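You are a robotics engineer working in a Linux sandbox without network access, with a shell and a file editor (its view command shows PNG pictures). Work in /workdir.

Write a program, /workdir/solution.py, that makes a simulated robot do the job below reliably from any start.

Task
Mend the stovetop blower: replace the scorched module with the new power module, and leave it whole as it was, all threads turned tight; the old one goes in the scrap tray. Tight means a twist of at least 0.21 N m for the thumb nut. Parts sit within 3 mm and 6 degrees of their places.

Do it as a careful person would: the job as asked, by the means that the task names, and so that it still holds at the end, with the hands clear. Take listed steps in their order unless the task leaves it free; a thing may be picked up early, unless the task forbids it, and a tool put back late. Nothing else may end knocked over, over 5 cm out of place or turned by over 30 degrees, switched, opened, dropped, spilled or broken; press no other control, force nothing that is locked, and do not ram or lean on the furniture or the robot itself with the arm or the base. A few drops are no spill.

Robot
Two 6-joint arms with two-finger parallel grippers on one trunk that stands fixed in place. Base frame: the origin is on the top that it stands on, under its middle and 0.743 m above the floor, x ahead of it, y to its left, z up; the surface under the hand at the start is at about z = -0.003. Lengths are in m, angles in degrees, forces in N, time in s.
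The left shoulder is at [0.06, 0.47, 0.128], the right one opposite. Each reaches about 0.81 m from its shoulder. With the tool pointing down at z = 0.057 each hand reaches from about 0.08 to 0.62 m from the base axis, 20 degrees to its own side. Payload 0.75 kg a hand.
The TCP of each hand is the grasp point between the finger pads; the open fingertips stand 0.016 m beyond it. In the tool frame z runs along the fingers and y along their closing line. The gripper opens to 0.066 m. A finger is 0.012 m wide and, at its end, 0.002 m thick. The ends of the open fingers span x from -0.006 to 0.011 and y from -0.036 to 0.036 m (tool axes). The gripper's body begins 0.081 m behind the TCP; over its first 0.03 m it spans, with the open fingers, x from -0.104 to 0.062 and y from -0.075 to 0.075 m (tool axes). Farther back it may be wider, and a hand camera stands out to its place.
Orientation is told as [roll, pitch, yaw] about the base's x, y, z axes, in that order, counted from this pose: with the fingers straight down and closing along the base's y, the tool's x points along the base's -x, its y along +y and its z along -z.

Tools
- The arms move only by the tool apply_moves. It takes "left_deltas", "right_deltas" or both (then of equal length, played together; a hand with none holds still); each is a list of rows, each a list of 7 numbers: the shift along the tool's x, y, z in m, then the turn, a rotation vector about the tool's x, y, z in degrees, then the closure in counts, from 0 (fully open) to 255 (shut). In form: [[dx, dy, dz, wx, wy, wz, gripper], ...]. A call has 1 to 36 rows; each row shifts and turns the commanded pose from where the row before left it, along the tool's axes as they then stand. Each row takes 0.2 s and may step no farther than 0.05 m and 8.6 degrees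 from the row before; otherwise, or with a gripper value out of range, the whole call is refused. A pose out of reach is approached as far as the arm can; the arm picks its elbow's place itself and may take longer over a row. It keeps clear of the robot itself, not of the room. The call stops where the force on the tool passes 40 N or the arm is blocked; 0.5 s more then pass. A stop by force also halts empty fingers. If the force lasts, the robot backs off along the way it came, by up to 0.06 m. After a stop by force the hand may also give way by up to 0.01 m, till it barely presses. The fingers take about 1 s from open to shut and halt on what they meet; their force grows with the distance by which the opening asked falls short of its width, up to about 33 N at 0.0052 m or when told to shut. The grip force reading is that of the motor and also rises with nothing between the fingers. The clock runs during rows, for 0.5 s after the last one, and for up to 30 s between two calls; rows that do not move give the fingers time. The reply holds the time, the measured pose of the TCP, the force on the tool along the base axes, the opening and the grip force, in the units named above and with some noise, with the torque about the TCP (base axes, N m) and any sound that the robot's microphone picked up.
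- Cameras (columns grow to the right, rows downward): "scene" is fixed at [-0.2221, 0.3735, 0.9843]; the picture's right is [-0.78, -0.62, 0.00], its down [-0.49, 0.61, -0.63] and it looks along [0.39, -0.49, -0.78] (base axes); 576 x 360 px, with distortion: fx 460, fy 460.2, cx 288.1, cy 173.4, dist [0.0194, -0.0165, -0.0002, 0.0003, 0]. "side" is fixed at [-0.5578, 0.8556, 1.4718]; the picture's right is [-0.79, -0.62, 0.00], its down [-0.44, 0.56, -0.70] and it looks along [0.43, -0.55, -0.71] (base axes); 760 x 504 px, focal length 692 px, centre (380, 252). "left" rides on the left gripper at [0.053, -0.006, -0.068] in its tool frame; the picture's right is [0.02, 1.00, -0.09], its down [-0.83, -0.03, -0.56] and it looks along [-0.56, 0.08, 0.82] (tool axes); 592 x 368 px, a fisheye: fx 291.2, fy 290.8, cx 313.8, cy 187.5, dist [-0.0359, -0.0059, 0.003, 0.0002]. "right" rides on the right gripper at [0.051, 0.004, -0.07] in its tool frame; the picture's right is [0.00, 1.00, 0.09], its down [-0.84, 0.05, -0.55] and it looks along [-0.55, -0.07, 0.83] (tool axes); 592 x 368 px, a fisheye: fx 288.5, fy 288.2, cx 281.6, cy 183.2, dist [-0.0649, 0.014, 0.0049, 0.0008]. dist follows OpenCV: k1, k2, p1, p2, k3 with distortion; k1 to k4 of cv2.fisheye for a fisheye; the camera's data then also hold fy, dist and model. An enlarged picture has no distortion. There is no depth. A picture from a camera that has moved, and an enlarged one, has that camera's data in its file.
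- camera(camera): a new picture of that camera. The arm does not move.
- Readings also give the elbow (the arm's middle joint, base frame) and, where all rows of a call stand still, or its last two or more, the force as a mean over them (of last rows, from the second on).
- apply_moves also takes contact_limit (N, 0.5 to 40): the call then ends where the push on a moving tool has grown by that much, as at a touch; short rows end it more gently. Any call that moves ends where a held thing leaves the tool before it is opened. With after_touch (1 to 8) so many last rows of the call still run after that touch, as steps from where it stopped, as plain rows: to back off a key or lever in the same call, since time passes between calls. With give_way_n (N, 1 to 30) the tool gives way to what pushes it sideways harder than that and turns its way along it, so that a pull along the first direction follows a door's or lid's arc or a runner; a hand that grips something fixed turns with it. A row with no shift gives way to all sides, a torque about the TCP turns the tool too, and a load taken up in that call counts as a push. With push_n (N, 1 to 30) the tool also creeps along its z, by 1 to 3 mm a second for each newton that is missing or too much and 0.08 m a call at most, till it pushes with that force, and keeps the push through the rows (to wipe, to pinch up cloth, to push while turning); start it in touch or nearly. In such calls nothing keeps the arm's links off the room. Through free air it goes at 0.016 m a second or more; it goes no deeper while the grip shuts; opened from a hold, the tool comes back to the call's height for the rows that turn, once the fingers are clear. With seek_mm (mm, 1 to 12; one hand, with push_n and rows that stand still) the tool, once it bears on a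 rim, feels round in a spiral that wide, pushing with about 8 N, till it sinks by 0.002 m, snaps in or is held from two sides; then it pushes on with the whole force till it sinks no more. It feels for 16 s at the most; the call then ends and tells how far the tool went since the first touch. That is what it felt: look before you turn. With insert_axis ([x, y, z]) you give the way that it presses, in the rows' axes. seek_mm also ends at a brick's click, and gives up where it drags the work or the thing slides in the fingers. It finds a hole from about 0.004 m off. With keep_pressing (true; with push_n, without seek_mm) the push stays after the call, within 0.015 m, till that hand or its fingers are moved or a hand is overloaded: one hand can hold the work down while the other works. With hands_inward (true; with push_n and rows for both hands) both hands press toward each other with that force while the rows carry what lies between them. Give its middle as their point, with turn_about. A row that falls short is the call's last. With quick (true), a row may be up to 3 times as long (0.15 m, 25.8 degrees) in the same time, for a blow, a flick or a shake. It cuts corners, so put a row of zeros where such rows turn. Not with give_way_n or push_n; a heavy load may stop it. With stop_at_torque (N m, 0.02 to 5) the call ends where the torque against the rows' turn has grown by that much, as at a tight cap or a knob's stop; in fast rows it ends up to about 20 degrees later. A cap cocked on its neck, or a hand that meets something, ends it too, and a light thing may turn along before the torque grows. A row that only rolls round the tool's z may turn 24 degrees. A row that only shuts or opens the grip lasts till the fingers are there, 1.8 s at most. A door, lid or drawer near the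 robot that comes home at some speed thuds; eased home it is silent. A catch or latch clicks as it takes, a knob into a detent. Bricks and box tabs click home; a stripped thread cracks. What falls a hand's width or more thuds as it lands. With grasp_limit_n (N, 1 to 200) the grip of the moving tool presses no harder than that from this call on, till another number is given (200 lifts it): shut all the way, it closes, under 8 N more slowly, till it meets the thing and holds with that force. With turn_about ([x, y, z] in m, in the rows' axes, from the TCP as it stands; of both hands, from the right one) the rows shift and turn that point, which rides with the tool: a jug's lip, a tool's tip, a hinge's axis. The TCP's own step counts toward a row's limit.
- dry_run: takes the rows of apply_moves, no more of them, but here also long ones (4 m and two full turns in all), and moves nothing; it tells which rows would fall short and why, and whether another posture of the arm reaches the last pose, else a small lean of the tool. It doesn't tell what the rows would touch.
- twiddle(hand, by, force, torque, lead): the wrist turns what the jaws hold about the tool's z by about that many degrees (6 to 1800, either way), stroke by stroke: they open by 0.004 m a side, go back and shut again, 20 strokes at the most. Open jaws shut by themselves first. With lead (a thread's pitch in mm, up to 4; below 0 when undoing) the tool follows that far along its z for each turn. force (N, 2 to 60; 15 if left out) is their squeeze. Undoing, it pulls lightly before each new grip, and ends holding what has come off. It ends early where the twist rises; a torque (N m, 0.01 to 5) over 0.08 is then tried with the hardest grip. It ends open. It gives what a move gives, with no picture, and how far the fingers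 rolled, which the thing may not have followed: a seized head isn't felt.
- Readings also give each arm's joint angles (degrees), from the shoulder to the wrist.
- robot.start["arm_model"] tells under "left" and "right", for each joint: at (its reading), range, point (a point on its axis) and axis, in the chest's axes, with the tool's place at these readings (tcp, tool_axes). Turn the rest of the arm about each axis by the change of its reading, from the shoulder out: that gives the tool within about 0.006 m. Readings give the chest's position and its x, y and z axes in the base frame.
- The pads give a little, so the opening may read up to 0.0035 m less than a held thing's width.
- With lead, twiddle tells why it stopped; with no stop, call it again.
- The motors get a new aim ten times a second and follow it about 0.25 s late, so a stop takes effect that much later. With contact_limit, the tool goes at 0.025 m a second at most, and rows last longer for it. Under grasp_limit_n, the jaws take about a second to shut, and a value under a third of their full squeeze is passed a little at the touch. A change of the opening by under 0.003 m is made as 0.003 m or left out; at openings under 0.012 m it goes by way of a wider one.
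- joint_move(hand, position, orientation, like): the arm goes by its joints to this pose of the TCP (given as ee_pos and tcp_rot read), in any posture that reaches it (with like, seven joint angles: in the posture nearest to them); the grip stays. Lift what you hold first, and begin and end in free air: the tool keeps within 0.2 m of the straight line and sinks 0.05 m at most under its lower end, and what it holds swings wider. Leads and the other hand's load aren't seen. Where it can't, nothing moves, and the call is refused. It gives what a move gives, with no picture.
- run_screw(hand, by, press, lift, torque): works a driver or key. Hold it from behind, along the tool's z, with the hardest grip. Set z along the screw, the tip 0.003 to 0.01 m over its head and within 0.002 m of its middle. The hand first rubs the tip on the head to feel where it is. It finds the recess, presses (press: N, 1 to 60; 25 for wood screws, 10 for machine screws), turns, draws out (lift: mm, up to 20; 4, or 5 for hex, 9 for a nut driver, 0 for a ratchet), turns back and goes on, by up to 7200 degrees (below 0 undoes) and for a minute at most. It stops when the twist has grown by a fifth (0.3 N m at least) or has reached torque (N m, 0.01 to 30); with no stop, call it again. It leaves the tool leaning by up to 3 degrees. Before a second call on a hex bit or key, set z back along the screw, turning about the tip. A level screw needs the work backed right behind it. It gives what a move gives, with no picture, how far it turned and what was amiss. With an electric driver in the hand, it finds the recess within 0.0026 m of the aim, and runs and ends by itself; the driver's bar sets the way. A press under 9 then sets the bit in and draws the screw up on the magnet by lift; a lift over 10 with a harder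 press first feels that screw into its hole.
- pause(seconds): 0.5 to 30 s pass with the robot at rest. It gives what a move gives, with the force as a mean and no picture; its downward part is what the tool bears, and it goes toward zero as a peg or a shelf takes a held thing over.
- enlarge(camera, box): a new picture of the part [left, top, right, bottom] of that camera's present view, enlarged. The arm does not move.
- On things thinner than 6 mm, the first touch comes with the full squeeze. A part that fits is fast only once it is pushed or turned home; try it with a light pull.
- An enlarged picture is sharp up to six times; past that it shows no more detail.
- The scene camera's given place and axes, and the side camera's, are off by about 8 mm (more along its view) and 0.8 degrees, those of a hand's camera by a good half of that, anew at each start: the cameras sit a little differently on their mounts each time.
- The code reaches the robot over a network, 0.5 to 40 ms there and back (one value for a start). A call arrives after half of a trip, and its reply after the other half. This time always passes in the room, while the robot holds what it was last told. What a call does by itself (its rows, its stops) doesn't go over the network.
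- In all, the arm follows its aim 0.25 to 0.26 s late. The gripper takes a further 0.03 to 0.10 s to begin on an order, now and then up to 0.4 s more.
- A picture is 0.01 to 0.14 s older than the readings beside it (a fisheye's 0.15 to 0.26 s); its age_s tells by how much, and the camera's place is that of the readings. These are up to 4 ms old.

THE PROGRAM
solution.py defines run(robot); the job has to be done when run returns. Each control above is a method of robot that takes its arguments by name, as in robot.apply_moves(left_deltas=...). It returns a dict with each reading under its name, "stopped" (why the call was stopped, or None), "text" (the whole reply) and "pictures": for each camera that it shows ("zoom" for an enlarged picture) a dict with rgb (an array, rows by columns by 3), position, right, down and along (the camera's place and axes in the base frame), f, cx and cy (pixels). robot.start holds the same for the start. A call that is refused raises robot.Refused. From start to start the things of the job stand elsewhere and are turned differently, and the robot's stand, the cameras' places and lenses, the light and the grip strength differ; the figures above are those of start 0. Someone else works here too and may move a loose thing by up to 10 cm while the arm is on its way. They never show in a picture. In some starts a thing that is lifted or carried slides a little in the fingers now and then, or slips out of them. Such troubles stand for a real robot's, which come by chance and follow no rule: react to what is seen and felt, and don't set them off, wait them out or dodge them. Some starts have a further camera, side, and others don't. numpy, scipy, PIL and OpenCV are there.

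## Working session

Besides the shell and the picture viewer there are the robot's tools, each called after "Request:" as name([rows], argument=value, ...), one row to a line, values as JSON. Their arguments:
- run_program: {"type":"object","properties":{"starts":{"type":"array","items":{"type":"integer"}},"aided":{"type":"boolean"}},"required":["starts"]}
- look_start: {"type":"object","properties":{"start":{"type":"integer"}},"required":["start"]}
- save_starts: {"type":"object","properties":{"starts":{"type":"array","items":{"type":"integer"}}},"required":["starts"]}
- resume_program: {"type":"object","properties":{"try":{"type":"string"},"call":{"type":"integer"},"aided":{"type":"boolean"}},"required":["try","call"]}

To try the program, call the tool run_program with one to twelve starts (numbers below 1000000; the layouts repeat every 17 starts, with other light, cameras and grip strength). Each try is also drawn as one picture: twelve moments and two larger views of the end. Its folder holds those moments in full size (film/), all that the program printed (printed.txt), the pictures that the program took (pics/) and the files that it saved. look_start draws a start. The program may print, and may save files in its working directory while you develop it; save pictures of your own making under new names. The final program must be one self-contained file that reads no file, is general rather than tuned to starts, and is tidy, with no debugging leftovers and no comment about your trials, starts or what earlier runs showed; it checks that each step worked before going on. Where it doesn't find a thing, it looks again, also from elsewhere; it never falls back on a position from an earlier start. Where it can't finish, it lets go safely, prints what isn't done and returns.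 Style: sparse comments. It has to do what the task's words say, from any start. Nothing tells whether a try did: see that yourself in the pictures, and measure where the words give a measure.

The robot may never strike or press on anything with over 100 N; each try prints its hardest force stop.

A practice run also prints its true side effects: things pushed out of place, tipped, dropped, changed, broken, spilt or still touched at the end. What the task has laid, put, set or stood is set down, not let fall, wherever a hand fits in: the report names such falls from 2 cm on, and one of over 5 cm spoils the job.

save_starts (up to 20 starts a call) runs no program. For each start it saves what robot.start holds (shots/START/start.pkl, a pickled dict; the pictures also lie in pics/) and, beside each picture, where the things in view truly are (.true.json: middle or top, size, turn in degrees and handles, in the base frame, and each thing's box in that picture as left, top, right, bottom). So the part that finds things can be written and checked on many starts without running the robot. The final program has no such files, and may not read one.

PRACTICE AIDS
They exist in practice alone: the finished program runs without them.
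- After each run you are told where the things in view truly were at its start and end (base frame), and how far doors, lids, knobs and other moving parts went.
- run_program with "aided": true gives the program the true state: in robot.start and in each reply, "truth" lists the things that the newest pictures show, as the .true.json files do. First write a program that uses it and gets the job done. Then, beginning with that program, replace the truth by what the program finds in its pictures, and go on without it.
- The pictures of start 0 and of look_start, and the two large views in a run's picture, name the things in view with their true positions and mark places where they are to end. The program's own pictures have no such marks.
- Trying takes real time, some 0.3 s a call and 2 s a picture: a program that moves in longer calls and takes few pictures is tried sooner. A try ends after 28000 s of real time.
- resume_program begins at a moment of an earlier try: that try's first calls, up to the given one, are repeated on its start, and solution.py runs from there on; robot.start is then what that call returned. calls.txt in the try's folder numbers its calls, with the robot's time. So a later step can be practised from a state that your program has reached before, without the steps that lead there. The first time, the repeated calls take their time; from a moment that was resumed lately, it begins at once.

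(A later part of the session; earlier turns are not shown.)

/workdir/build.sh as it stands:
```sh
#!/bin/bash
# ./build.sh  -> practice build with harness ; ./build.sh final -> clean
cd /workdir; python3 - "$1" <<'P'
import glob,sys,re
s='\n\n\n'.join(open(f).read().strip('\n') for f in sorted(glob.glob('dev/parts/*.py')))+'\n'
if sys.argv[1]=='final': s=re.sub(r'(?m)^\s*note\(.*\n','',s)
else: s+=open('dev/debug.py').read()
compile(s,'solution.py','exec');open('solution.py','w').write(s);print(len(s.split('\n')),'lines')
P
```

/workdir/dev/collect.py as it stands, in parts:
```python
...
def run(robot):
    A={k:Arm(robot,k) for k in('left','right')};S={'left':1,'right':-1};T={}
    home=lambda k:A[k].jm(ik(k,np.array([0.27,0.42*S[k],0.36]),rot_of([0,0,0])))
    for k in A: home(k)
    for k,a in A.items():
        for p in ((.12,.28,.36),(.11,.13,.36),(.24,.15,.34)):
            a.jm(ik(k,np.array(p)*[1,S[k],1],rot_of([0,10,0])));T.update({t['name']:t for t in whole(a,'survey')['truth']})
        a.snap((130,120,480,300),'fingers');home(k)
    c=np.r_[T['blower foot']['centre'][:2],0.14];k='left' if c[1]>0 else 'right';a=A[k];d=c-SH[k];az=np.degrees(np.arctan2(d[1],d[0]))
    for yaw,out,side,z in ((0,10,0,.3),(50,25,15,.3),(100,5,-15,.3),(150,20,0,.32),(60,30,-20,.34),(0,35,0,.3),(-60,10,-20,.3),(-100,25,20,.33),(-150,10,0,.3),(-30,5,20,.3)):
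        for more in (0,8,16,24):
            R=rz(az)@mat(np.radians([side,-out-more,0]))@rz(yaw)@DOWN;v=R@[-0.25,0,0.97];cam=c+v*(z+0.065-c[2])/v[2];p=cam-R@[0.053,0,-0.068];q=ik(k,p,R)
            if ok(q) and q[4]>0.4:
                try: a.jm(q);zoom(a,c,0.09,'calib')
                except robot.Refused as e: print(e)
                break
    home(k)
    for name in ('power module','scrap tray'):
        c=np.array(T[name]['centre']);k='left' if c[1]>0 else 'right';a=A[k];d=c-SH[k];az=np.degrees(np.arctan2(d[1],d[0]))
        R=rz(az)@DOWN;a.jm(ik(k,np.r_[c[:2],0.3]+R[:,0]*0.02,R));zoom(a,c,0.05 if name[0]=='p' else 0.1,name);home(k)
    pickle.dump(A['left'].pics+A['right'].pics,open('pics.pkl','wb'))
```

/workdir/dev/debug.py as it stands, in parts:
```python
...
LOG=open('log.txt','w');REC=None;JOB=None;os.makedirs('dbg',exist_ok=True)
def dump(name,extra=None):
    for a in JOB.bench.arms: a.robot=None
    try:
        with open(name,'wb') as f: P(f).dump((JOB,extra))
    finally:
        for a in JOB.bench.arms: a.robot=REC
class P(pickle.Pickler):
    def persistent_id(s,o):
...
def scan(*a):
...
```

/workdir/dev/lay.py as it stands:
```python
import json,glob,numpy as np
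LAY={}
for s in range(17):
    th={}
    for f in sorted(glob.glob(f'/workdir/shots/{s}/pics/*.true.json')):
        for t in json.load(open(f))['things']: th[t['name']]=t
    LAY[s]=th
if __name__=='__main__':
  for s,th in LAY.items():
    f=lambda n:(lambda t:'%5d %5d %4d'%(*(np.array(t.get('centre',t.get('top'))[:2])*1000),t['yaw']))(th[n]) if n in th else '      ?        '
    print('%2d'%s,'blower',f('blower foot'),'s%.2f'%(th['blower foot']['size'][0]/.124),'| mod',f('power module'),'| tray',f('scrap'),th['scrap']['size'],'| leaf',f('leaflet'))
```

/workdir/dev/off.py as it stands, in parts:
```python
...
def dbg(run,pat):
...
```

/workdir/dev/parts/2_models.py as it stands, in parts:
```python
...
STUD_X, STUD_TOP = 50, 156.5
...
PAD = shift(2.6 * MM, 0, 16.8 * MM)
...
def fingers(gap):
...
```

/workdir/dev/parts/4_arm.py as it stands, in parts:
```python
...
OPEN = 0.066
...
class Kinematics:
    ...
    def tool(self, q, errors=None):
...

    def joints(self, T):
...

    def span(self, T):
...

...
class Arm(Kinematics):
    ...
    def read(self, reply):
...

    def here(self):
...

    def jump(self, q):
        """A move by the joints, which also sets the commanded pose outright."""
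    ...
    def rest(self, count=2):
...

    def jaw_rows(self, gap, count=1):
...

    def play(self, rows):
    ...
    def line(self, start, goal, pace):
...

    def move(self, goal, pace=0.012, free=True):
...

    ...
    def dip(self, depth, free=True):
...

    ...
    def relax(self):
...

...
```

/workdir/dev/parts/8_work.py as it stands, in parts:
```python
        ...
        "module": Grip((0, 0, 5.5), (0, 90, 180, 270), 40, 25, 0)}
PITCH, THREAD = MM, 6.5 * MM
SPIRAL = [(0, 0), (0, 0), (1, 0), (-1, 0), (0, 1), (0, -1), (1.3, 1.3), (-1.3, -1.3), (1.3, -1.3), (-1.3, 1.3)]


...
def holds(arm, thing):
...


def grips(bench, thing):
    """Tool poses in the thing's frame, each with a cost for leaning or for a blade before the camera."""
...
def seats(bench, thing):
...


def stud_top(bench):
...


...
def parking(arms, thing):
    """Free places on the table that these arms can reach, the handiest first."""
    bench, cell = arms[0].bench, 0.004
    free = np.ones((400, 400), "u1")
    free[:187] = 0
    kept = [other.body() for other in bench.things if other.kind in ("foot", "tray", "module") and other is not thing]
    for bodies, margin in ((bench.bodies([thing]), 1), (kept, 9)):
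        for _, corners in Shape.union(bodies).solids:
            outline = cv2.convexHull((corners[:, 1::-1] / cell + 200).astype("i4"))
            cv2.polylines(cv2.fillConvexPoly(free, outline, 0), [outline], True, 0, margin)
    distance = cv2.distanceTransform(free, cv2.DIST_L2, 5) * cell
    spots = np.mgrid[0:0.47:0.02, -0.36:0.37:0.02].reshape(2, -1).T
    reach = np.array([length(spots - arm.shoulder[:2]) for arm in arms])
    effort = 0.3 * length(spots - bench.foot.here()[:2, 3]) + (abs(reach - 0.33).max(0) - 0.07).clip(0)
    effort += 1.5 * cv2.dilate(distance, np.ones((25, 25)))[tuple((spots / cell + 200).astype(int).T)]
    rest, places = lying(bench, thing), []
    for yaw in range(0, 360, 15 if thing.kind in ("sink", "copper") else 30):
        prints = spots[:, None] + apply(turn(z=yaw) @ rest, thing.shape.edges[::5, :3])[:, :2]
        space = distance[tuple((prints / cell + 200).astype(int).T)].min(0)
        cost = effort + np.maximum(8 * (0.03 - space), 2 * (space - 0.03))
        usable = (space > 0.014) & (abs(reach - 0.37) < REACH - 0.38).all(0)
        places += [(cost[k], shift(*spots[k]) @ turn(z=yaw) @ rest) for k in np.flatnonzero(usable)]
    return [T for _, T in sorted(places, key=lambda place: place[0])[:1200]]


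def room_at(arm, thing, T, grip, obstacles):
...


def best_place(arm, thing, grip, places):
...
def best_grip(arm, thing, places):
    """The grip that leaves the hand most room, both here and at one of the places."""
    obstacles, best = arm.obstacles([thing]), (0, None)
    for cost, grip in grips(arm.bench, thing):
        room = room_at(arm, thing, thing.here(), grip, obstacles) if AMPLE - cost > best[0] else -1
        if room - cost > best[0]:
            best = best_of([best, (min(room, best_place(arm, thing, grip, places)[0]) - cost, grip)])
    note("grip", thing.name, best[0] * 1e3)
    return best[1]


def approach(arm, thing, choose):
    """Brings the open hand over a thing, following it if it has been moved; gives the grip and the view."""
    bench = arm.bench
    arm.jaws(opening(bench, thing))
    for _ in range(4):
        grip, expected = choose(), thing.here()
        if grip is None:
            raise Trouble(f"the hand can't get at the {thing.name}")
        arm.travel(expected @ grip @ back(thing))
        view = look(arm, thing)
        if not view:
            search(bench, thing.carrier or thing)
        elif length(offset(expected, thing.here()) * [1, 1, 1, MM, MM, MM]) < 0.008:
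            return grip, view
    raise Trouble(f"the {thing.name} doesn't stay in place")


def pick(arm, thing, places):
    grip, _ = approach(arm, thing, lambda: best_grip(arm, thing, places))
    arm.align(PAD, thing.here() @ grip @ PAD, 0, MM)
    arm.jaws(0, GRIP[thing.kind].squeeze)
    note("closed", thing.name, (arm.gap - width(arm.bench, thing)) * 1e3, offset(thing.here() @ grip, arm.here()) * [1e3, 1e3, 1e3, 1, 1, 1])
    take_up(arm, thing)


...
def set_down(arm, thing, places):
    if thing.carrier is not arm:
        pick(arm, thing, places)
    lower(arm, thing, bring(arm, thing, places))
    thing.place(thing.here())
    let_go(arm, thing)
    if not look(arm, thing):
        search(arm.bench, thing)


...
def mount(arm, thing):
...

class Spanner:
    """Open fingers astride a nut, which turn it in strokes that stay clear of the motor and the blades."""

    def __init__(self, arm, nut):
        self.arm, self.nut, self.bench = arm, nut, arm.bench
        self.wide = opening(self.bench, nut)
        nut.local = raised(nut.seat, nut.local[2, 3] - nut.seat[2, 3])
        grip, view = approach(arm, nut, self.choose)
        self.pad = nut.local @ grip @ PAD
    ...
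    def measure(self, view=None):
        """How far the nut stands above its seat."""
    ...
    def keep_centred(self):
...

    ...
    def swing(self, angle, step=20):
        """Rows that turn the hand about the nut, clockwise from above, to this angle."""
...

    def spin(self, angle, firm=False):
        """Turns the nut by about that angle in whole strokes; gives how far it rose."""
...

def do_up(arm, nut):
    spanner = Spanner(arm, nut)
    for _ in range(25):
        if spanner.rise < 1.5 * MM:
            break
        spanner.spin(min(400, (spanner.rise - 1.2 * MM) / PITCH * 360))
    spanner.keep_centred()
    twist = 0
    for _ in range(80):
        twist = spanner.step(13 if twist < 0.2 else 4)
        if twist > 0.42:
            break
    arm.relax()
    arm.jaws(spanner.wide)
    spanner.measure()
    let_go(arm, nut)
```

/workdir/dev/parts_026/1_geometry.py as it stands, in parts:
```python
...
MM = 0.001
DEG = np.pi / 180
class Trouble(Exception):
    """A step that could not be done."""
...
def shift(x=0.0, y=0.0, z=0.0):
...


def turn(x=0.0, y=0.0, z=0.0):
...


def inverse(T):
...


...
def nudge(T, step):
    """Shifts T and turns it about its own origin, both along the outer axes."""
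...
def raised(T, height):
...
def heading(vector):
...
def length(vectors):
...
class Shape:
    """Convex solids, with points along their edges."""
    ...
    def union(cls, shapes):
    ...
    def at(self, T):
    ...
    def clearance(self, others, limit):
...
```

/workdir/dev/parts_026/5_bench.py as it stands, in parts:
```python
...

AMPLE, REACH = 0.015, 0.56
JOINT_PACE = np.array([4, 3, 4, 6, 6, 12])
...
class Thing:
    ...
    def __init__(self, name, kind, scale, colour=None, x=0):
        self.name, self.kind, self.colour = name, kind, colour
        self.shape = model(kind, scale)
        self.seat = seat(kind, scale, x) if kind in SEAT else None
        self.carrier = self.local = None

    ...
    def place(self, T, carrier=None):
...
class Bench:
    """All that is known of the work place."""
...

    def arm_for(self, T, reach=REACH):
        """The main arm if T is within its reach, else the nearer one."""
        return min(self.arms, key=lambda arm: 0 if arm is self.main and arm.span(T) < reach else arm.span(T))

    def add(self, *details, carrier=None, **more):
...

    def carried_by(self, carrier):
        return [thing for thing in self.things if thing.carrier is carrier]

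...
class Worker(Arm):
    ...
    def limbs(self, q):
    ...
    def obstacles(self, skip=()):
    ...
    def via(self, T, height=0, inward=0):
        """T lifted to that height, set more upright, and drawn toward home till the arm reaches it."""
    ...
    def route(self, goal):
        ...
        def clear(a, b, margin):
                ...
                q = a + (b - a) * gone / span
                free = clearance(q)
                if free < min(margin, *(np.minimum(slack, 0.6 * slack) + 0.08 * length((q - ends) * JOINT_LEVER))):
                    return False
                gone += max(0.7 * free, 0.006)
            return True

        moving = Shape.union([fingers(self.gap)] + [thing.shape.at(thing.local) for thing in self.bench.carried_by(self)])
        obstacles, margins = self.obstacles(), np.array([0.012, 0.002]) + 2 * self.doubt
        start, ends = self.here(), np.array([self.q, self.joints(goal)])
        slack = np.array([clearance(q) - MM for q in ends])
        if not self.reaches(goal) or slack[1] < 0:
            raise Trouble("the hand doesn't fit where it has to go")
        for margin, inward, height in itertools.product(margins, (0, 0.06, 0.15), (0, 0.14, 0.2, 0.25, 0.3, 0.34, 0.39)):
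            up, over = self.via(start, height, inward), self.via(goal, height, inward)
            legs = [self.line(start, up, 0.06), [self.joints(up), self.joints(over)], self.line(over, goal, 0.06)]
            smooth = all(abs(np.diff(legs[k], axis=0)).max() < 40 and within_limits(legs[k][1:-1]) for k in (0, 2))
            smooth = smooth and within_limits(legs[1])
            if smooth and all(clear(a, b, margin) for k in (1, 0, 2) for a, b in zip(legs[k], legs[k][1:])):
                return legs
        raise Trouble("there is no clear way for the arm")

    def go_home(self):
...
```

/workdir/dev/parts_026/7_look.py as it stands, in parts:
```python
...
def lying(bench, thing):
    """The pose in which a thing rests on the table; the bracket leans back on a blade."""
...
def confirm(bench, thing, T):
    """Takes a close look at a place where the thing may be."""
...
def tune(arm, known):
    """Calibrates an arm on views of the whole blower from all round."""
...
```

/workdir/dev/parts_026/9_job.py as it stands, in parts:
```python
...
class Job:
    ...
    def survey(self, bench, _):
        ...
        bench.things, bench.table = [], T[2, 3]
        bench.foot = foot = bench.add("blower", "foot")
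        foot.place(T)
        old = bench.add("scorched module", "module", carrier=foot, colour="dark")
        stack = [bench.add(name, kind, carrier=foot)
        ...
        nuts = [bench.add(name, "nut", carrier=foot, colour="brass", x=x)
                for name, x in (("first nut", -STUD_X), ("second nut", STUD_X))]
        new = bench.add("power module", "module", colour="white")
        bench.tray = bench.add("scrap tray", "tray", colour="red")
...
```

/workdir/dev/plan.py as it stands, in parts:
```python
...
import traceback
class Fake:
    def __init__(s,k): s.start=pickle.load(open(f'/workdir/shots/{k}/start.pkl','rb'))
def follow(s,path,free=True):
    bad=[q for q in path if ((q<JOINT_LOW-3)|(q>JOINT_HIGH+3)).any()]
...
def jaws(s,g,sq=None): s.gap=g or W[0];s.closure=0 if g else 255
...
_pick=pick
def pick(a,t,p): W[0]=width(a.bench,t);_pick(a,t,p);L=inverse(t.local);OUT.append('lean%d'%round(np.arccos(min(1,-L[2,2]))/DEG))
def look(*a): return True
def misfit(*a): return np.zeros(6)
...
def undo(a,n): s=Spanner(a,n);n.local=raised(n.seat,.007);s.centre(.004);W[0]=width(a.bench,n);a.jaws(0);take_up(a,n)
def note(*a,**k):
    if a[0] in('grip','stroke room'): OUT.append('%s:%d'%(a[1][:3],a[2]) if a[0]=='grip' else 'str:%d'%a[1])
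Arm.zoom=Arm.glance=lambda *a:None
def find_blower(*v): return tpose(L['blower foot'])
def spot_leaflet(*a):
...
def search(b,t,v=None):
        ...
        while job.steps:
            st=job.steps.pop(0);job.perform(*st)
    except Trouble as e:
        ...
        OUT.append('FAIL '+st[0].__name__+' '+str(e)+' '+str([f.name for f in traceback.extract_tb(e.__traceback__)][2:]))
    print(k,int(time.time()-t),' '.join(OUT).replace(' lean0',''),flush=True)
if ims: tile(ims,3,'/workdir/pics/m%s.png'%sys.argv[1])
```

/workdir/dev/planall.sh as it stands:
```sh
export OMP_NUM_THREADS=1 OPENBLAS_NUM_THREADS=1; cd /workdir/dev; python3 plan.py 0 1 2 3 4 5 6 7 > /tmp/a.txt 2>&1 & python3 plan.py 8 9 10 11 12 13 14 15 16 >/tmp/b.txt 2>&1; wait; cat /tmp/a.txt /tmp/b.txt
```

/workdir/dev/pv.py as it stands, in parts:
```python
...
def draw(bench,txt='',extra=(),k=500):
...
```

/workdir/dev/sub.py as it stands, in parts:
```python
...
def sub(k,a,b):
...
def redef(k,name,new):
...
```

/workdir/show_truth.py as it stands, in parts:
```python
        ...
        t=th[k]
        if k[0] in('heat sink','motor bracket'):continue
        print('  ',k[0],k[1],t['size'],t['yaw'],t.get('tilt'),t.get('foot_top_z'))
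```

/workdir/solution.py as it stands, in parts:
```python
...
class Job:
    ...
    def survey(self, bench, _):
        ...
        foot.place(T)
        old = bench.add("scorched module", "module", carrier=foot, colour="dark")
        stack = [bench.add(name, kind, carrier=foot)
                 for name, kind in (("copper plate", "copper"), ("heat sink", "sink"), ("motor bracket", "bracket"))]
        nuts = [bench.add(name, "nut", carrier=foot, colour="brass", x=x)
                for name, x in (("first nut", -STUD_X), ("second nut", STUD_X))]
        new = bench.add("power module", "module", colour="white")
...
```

View /workdir/pics/m.png

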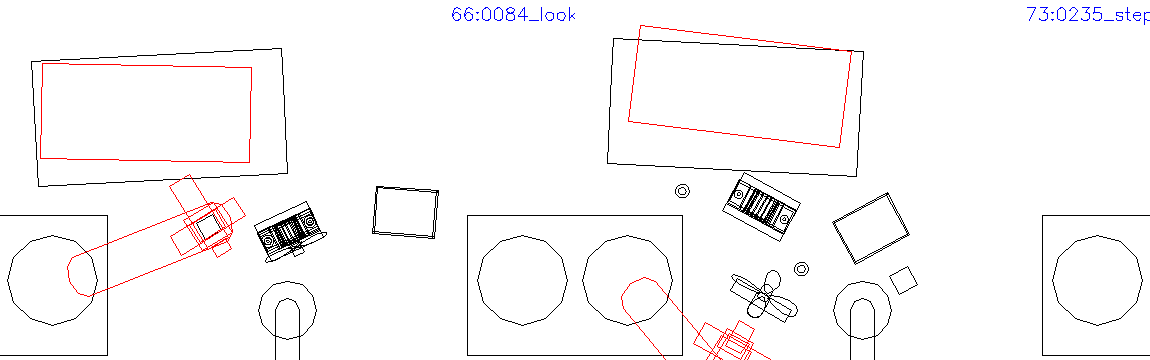

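```bash
cd /workdir/dev && python3 - <<'E'
exec(open('pv.py').read())
n,J,x=list(dbg('026*start66','0074_step'))[-1];b=J.bench
new=[t for t in b.things if t.name=='power module'][0];a=b.main.partner
print(a.side,b.main.span(new.here()),a.span(b.foot.here()),b.main.span(b.foot.here()))
P=parking(b.arms,new);print(len(P),sorted({tuple((T[:2,3]*1e3).round()) for T in P}))
ob=a.obstacles([new])
for c,g in list(grips(b,new))[:12]:
    r,T=best_place(a,new,g,P)
    print(round(c*1e3,1),round(room_at(a,new,new.here(),g,ob)*1e3,1),round(r*1e3,1),None if T is None else T[:2,3])
n,J,x=list(dbg('026*start66','0084_look'))[-1];b=J.bench;new=[t for t in b.things if t.name=='power module'][0];a=b.main.partner
r,T=best_place(a,new,inverse(new.local),parking(b.arms,new));print(r,T[:3,3])
ob=a.obstacles();mv=Shape.union([fingers(a.gap),new.shape.at(new.local)])
def cl(q): return [round(1e3*s.clearance(ob,.05)) for s in [mv.at(a.tool(q)),*a.limbs(q)]]
for S in (a.here(),raised(T,.04)@inverse(new.local)):
    print([cl(q) for q in a.line(S,a.via(S,.3),.02)])
E
```

```text
left 0.6347451057955974 0.4827094996468468 0.477136792978597
12 [(np.float64(60.0), np.float64(-80.0))]
0.0 15.0 3.4 [ 0.06 -0.08]
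0.0 15.0 3.4 [ 0.06 -0.08]
0.0 15.0 3.4 [ 0.06 -0.08]
0.0 15.0 3.4 [ 0.06 -0.08]
2.4 15.0 -0.0 [ 0.06 -0.08]
2.4 15.0 -0.0 [ 0.06 -0.08]
2.4 15.0 -0.0 [ 0.06 -0.08]
2.4 15.0 -0.0 [ 0.06 -0.08]
2.4 15.0 -0.1 [ 0.06 -0.08]
2.4 15.0 -0.1 [ 0.06 -0.08]
2.4 15.0 -0.1 [ 0.06 -0.08]
2.4 15.0 -0.1 [ 0.06 -0.08]
0.0025919105990846736 [ 0.06       -0.08       -0.00446939]
[[37, 40, 50], [46, 41, 50], [46, 47, 50], [50, 50, 50], [50, 50, 50], [50, 50, 50], [50, 50, 50], [50, 50, 50], [50, 50, 50], [50, 50, 50], [50, 50, 50], [50, 50, 50], [50, 50, 50], [50, 50, 50]]
[[13, 3, 31], [13, -1, 35], [8, 8, 50], [6, 11, 50], [6, 6, 50], [5, 9, 50], [1, 12, 50], [1, 24, 50], [4, 38, 50], [7, 44, 50], [10, 50, 50], [17, 50, 50], [34, 50, 50], [50, 50, 50], [50, 50, 50]]
```

```bash
cd /workdir/dev && python3 - <<'E'
from sub import *
# ---- bench
sub(5,'self.carrier = self.local = None','self.carrier = self.local = self.berth = None')
sub(5,'AMPLE, REACH = 0.015, 0.56','AMPLE, REACH = 0.015, 0.53')
sub(5,'def arm_for(self, T, reach=REACH):','def arm_for(self, T):')
sub(5,'arm.span(T) < reach','arm.span(T) < REACH')
sub(5,'''        obstacles, margins = self.obstacles(), np.array([0.012, 0.002]) + 2 * self.doubt
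''','''        obstacles = self.obstacles()
        choices = np.array([(12, 12, 12), (2, 12, 2), (2, 2, 2), (-3, 12, -3), (-3, 2, -3)]) * MM + 2 * self.doubt
''')
sub(5,'for margin, inward, height in itertools.product(margins,','for margins, inward, height in itertools.product(choices,')
sub(5,'all(clear(a, b, margin) for k','all(clear(a, b, margins[k]) for k')
# ---- handling
redef(8,'lift','''
def on_blower(bench, T):
    return length(T[:2, 3] - bench.foot.here()[:2, 3]) < 0.06 and T[2, 3] > bench.table + 0.05


def lift(bench, T):
    """How far a thing at T has to rise to be free."""
    return stud_top(bench) - T[2, 3] + 0.018 if on_blower(bench, T) else 0.04
''')
sub(8,'''    for bodies, margin in ((bench''','''    kept += [other.shape.at(other.berth) for other in bench.things if other.berth is not None and other is not thing]
    for bodies, margin in ((bench''')
sub(8,'''    effort += 1.5 * cv2.dilate(distance, np.ones((25, 25)))[tuple((spots / cell + 200).astype(int).T)]
''','''    effort += 1.5 * cv2.dilate(distance, np.ones((25, 25)))[tuple((spots / cell + 200).astype(int).T)]
    effort += 0 if thing.berth is None else 10 * length(spots - thing.berth[:2, 3])
''')
sub(8,'(abs(reach - 0.37) < REACH - 0.38).all(0)','((reach > 0.19) & (reach < 0.59)).all(0)')
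sub(8,'''    """The grip that leaves the hand most room, both here and at one of the places."""''','''    """The merit and the grip that leaves the hand most room, both here and at one of the places."""''')
sub(8,'''    note("grip", thing.name, best[0] * 1e3)
    return best[1]
''','''    note("grip", thing.name, best[0] * 1e3)
    return best


def allot(arm, parts):
    """Reserves a place on the table for each part, going back on a choice that leaves no room for the rest."""
    if not parts:
        return True
    part, done = parts[0], False
    places = parking([arm], part)
    for _ in range(8):
        merit, grip = best_grip(arm, part, places)
        if merit < 5 * MM:
            break
        berth = best_place(arm, part, grip, places)[1]
        part.place(berth)
        done = allot(arm, parts[1:])
        part.carrier, part.local, part.berth = arm.bench.foot, part.seat, berth if done else None
        if done:
            break
        places = [T for T in places if length((T - berth)[:2, 3]) > 0.035]
    return done
''')
sub(8,'lambda: best_grip(arm, thing, places))','lambda: best_grip(arm, thing, places)[1])')
redef(8,'fetch','''
def can_carry(arm, thing, places):
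    bench = arm.bench
    if not places or arm is not bench.main and any(on_blower(bench, T) and arm.span(T) > REACH
                                                   for T in (thing.here(), places[0])):
        return False
    if thing.carrier in bench.arms:
        return thing.carrier is arm and best_place(arm, thing, inverse(thing.local), places)[0] > 0
    return best_grip(arm, thing, places)[0] > 4 * MM


def porter(bench, thing, places):
    """The arm that takes a thing to one of the places, after a stop on the table if neither can as it lies."""
    taker = bench.arm_for(places[0])
    for arm in sorted(bench.arms, key=lambda arm: max(arm.span(thing.here()), arm.span(places[0]))):
        if can_carry(arm, thing, places):
            return arm
    for giver in (taker.partner, taker):
        stops = parking([giver, taker], thing)
        if can_carry(giver, thing, stops):
            set_down(giver, thing, stops)
            break
    return taker
''')
sub(8,'''    thing.place(thing.here())
    let_go(arm, thing)''','''    thing.place(thing.here())
    thing.berth = None
    let_go(arm, thing)''')
sub(8,'''    view = look(arm, thing)
    if not view:
        raise Trouble("the blower has moved")
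    misfit(bench, view, thing)
''','''    check_seat(arm, thing)


def check_seat(arm, thing):
    bench = arm.bench
    view = look(arm, thing)
    if not view:
        raise Trouble("the blower has moved")
    miss = misfit(bench, view, thing)
    if thing.kind != "nut" and (abs(miss) > LEEWAY).any():
        thing.local = nudge(thing.seat, miss)
        raise Trouble(f"the {thing.name} isn't home in its seat")
''')
sub(8,'PITCH, THREAD = MM, 6.5 * MM\n','PITCH, THREAD = MM, 6.5 * MM\nLEEWAY = np.array([2.5 * MM, 2.5 * MM, 4 * MM, 5, 5, 5])\n')
redef(8,'step','''
    def wring(self):
        """One stroke with the full grip, bearing down so that the blower stays put; gives the greatest twist."""
        arm, peak = self.arm, 0
        self.keep_centred()
        arm.squeeze = 200
        arm.play(self.swing(-self.half) + arm.jaw_rows(0, 3))
        arm.dip(PRESS, free=False)
        while peak < TIGHT and self.angle < self.half:
            arm.play(self.swing(min(self.half, self.angle + (14 if peak < 0.2 else 4)), 6))
            twist = (WRIST_STIFFNESS * (arm.aim - arm.q)[5] + arm.twist) / 2
            note("step", self.angle, (arm.aim - arm.q)[5], arm.twist * 10, arm.gap * 1e3, (arm.here() @ PAD - self.axis)[:3, 3] * 1e3)
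            if twist < peak - 0.12 and peak > 0.3:
                break
            peak = max(peak, twist)
        arm.relax()
        arm.jaws(self.wide)
        self.measure()
        return peak
''')
sub(8,'class Spanner:','PRESS, TIGHT, WRIST_STIFFNESS = 6 * MM, 0.42, 0.225\n\n\nclass Spanner:')
redef(8,'do_up','''
def do_up(arm, nut):
    spanner = Spanner(arm, nut)
    for _ in range(35):
        if spanner.rise > 1.5 * MM:
            spanner.spin(min(400, (spanner.rise - 1.2 * MM) / PITCH * 360))
        elif spanner.wring() > TIGHT - 0.04:
            return let_go(arm, nut)
    raise Trouble(f"the {nut.name} doesn't come tight")
''')
E
cat > parts/9_job.py <<'E'
# ---------------------------------------------------------------- the job

def take_off(bench, thing):
    if thing.carrier is None:
        return
    arm = thing.carrier if thing.carrier in bench.arms else bench.arm_for(thing.here())
    if thing.kind == "nut" and thing.carrier is bench.foot:
        undo(arm, thing)
    sink = bench.named("heat sink")
    pile = [sink.here() @ shift(z=sink.shape.high[2]) @ turn(z=yaw) for yaw in (0, 180)]
    set_down(arm, thing, pile if thing.kind == "copper" and can_carry(arm, thing, pile) else parking([arm], thing))


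def scrap(bench, thing):
    tray = bench.tray
    if thing.carrier not in bench.arms and not confirm(bench, tray, tray.here()):
        search(bench, tray)
    places = [raised(tray.here(), 4 * MM) @ turn(z=yaw) for yaw in range(0, 360, 90)]
    set_down(porter(bench, thing, places), thing, places)


def put_on(bench, thing):
    mount(porter(bench, thing, seats(bench, thing)), thing)


def tighten(bench, nut):
    do_up(bench.arm_for(nut.here()), nut)


def finish(bench, foot):
    for arm in bench.arms:
        arm.go_home()


def recover(bench):
    """Gets the hands into free air after a mishap, and finds what they have lost."""
    for arm in bench.arms:
        lost = [thing for thing in bench.carried_by(arm) if not holds(arm, thing)]
        for thing in lost:
            thing.place(shift(*thing.here()[:2, 3]) @ lying(bench, thing))
        held = bench.carried_by(arm)
        if arm.away and not held:
            arm.load = 0
            arm.jaws(np.clip(arm.gap + 0.009 * (arm.closure == 255), 0.03, OPEN))
        if arm.away and arm.here()[2, 3] < 0.2:
            arm.move(raised(arm.here(), max(0.01, lift(bench, (held or [arm])[0].here()))), 0.006, free=False)
        for thing in lost:
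            search(bench, thing)


class Job:
    def __init__(self, robot):
        self.bench = Bench(robot)
        self.mishaps = (Trouble, robot.Refused)
        self.steps = [(self.survey, None)]

    def survey(self, bench, _):
        for arm in bench.arms:
            arm.jump(arm.joints(arm.home))
        views = scan(bench)
        T = find_blower(bench, views)
        bench.foot = bench.add("blower", "foot")
        bench.foot.place(T)
        bench.add("bracket", "bracket", carrier=bench.foot)
        bench.fixtures.append(spot_leaflet(views, bench.table, bench.bodies()))
        note("leaflet", bench.fixtures[-1].corners[:, :2].mean(0) * 1e3)
        bench.main = bench.arm_for(shift(y=-0.02) @ T)
        T, bench.scale = tune(bench.main, False)
        note("tuned", T[:3, 3] * 1e3, heading(T[:2, 0]), bench.scale * 100)
        bench.things, bench.table = [], T[2, 3]
        bench.foot = foot = bench.add("blower", "foot")
        foot.place(T)
        old = bench.add("scorched module", "module", carrier=foot, colour="dark")
        stack = [bench.add(name, kind, carrier=foot)
                 for name, kind in (("copper plate", "copper"), ("heat sink", "sink"), ("motor bracket", "bracket"))]
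        new = bench.add("power module", "module", colour="white")
        bench.tray = bench.add("scrap tray", "tray", colour="red")
        with contextlib.suppress(Trouble):
            tune(bench.main.partner, True)
        for thing in (new, bench.tray):
            search(bench, thing, views)
        allot(bench.main, stack[:0:-1])
        nuts = [bench.add(name, "nut", carrier=foot, colour="brass", x=x)
                for name, x in (("first nut", -STUD_X), ("second nut", STUD_X))]
        self.steps += [(take_off, part) for part in nuts + stack[::-1]] + [(scrap, old)]
        self.steps += [(put_on, part) for part in (new, *stack)]
        self.steps += [(action, nut) for nut in nuts[::-1] for action in (put_on, tighten)] + [(finish, foot)]

    def perform(self, action, thing):
        for _ in range(3):
            try:
                return action(self.bench, thing)
            except self.mishaps as mishap:
                print(f"Trying again: {mishap}")
                note("AGAIN", mishap)
                recover(self.bench)
        action(self.bench, thing)


def run(robot):
    job = Job(robot)
    while job.steps:
        job.perform(*job.steps.pop(0))
E
python3 - <<'E'
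from sub import *
sub(5,'''    def carried_by(self''','''    def named(self, name):
        return next(thing for thing in self.things if thing.name == name)

    def carried_by(self''')
sub('plan.py',"class Fake:\n","class Fake:\n    Refused=KeyError\n")
sub('plan.py',"job.perform(*st)","st[0](job.bench,st[1])")
sub('plan.py',"OUT.append('lean%d'%round(np.arccos(min(1,-L[2,2]))/DEG))","OUT.append('%s%s:%d/%d@%d'%(a.side[0].upper(),t.name[:3],G[0],round(np.arccos(min(1,-L[2,2]))/DEG),100*a.span(t.here())))")
sub('plan.py',"""    if a[0] in('grip','stroke room'): OUT.append('%s:%d'%(a[1][:3],a[2]) if a[0]=='grip' else 'str:%d'%a[1])""","""    if a[0]=='grip': G[0]=a[2]
    if a[0]=='stroke room': OUT.append('s%d'%a[1])
G=[0];_lg=let_go
def let_go(a,t): OUT.append('>%d'%(100*a.span(t.here())));_lg(a,t)""")
sub('plan.py',".replace(' lean0','')",".replace('/0','').replace(' >','>')")
sub('debug.py',"def dump(name,extra=None):\n","def dump(name,extra=None):\n    JOB.mishaps=None\n")
sub('debug.py',"    finally:\n","    finally:\n        JOB.mishaps=(Trouble,REC.Refused)\n")
E
bash planall.sh
```

```text
0 10 left10 right10 s50>40 s80>36 Lmot:15@40>26 Lhea:15@40>25 Lcop:10@40>25 Lsco:9@40>51 Rsco:13@51>23 Lpow:9@52>40 Lcop:12@25>40 Lhea:15@25>40 Lmot:15@26>40 Lsec:10@36>42 s80>42 Lfir:10@40>39 s50>39
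1 11 right10 left10 s40>23 s80>21 Rmot:15@41>31 Rhea:15@41>33 Rcop:10@41>33 Rsco:8/8@41>23 Rpow:8/8@60>41 Rcop:12@33>41 Rhea:15@33>41 Rmot:15@31>41 Rsec:10@21>37 s80>37 Rfir:10@23>46 s40>46
2 8 right10 left10 s40>45 s80>50 Rmot:15@42>29 Rhea:15@42>33 Rcop:10@42>33 Rsco:8/8@42>19 Lpow:8/8@40>52 Rcop:12@33>42 Rhea:15@33>42 Rmot:15@29>42 Rsec:11@50>37 s80>37 Rfir:11@45>47 s40>47
3 9 left10 right10 s40>35 s30>29 Lmot:15@39>26 Lhea:15@39>28 Lcop:10@39>28 Lsco:8/8@39>50 Rsco:12@47>29 Lpow:8/8@45>39 Lcop:12@28>39 Lhea:15@28>39 Lmot:15@26>39 Lsec:11@29>43 s30>43 Lfir:11@35>36 s40>36
4 10 right10 left10 s50>42 s80>26 Rmot:15@42>36 Rhea:15@42>25 Rcop:10@42>25 Rsco:8@42>26 Rpow:8@29>42 Rcop:12@25>42 Rhea:15@25>42 Rmot:15@36>42 Rsec:10@26>37 s80>37 Rfir:10@42>47 s50>47
5 9 left9 right10 s50>43 s40>39 Lmot:15@30>31 Lhea:15@30>24 Lcop:10@30>24 Lsco:9@30>50 Rpow:15@31>49 Lpow:9@56>30 Lcop:12@24>30 Lhea:15@24>30 Lmot:15@31>30 Lsec:10@39>33 s40>33 Lfir:10@43>27 s50>27
6 9 left10 right10 s40>35 s80>40 Lmot:15@49>33 Lhea:15@49>31 Lcop:9@49>31 Lsco:10@49>48 Rsco:13@48>21 Lpow:8@39>49 Lcop:12@31>49 Lhea:15@31>49 Lmot:15@33>49 Rsec:9@40>50 s80>50 Lfir:9@35>45 s40>45
7 9 left9 right10 s40>23 s30>44 Lmot:15@31>31 Lhea:15@31>19 Lcop:9@31>19 Lsco:7/8@31>60 Lpow:10@49>31 Lcop:12@19>31 Lhea:15@19>31 Lmot:15@31>31 Lsec:9@44>35 s30>35 Lfir:9@23>28 s40>28
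8 11 right10 left10 s60>23 s80>52 Rmot:15@47>22 Rhea:15@47>34 Rcop:9@47>34 Rsco:10@47>38 Rpow:10@32>47 Rcop:12@34>47 Rhea:15@34>47 Rmot:15@22>47 Rsec:9@52>43 s80>43 Rfir:9@23>52 s60>52
9 10 right10 left10 s50>36 s80>32 Rmot:15@46>23 Rhea:15@46>41 Rcop:10@46>41 Rsco:8@46>26 Rpow:7@35>46 Rcop:12@41>46 Rhea:15@41>46 Rmot:15@23>46 Rsec:10@32>41 s80>41 Rfir:10@36>51 s50>51
10 14 left10 right9 s40>28 s80>26 Lmot:15@37>25 Lhea:15@37>30 Lcop:9@37>30 Lsco:10@37>51 Rsco:13@43>39 Rpow:15@20>43 Lpow:10@51>37 Lcop:12@30>37 Lhea:15@30>37 Lmot:15@25>37 Lsec:8@26>41 s80>41 Lfir:9@28>34 s40>34
11 10 right10 left10 s50>25 s80>19 Rmot:15@34>39 Rhea:15@34>33 Rcop:9@34>33 Rsco:10@34>16 Rpow:10@48>34 Rcop:12@33>34 Rhea:15@33>34 Rmot:15@39>34 Rsec:8@19>29 s80>29 Rfir:9@25>38 s50>38
12 9 right10 left10 s50>28 s80>24 Rmot:15@34>36 Rhea:15@34>21 Rcop:9@34>21 Rsco:10@34>22 Rpow:10@40>34 Rcop:12@21>34 Rhea:15@21>34 Rmot:15@36>34 Rsec:9@24>31 s80>31 Rfir:9@28>38 s50>38
13 10 left10 right9 s50>19 s40>47 Lmot:15@38>31 Lhea:15@38>22 Lcop:10@38>22 Lsco:8@38>53 Rsco:13@41>27 Lpow:8@52>38 Lcop:12@22>38 Lhea:15@22>38 Lmot:15@31>38 Lsec:10@47>42 s40>42 Lfir:10@19>35 s50>35
14 8 left9 right9 s50>30 s80>19 Lmot:15@29>20 Lhea:15@29>40 Lcop:9@29>40 Lsco:10@29>53 Rsco:13@41>24 Lpow:10@50>29 Lcop:12@40>29 Lhea:15@40>29 Lmot:15@20>29 Lsec:9@19>33 s80>33 Lfir:7@30>26 s50>26
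15 10 right10 left10 s50>39 s80>44 Rmot:15@47>32 Rhea:15@47>37 Rcop:9@47>37 Rsco:10@47>26 Lpow:10@34>49 Rcop:12@37>47 Rhea:15@37>47 Rmot:15@32>47 Rsec:8@44>43 s80>43 Rfir:9@39>50 s50>50
16 13 right10 left10 s50>38 s80>30 Rmot:15@49>39 Rhea:15@49>37 Rcop:9@49>37 Rsco:10@49>24 Lpow:10@31>46 Rcop:12@37>49 Rhea:15@37>49 Rmot:15@39>49 Rsec:9@30>45 s80>45 Lfir:9@38>42 s50>42
```

```bash
cd /workdir && ./build.sh
```

```text
1633 lines
```

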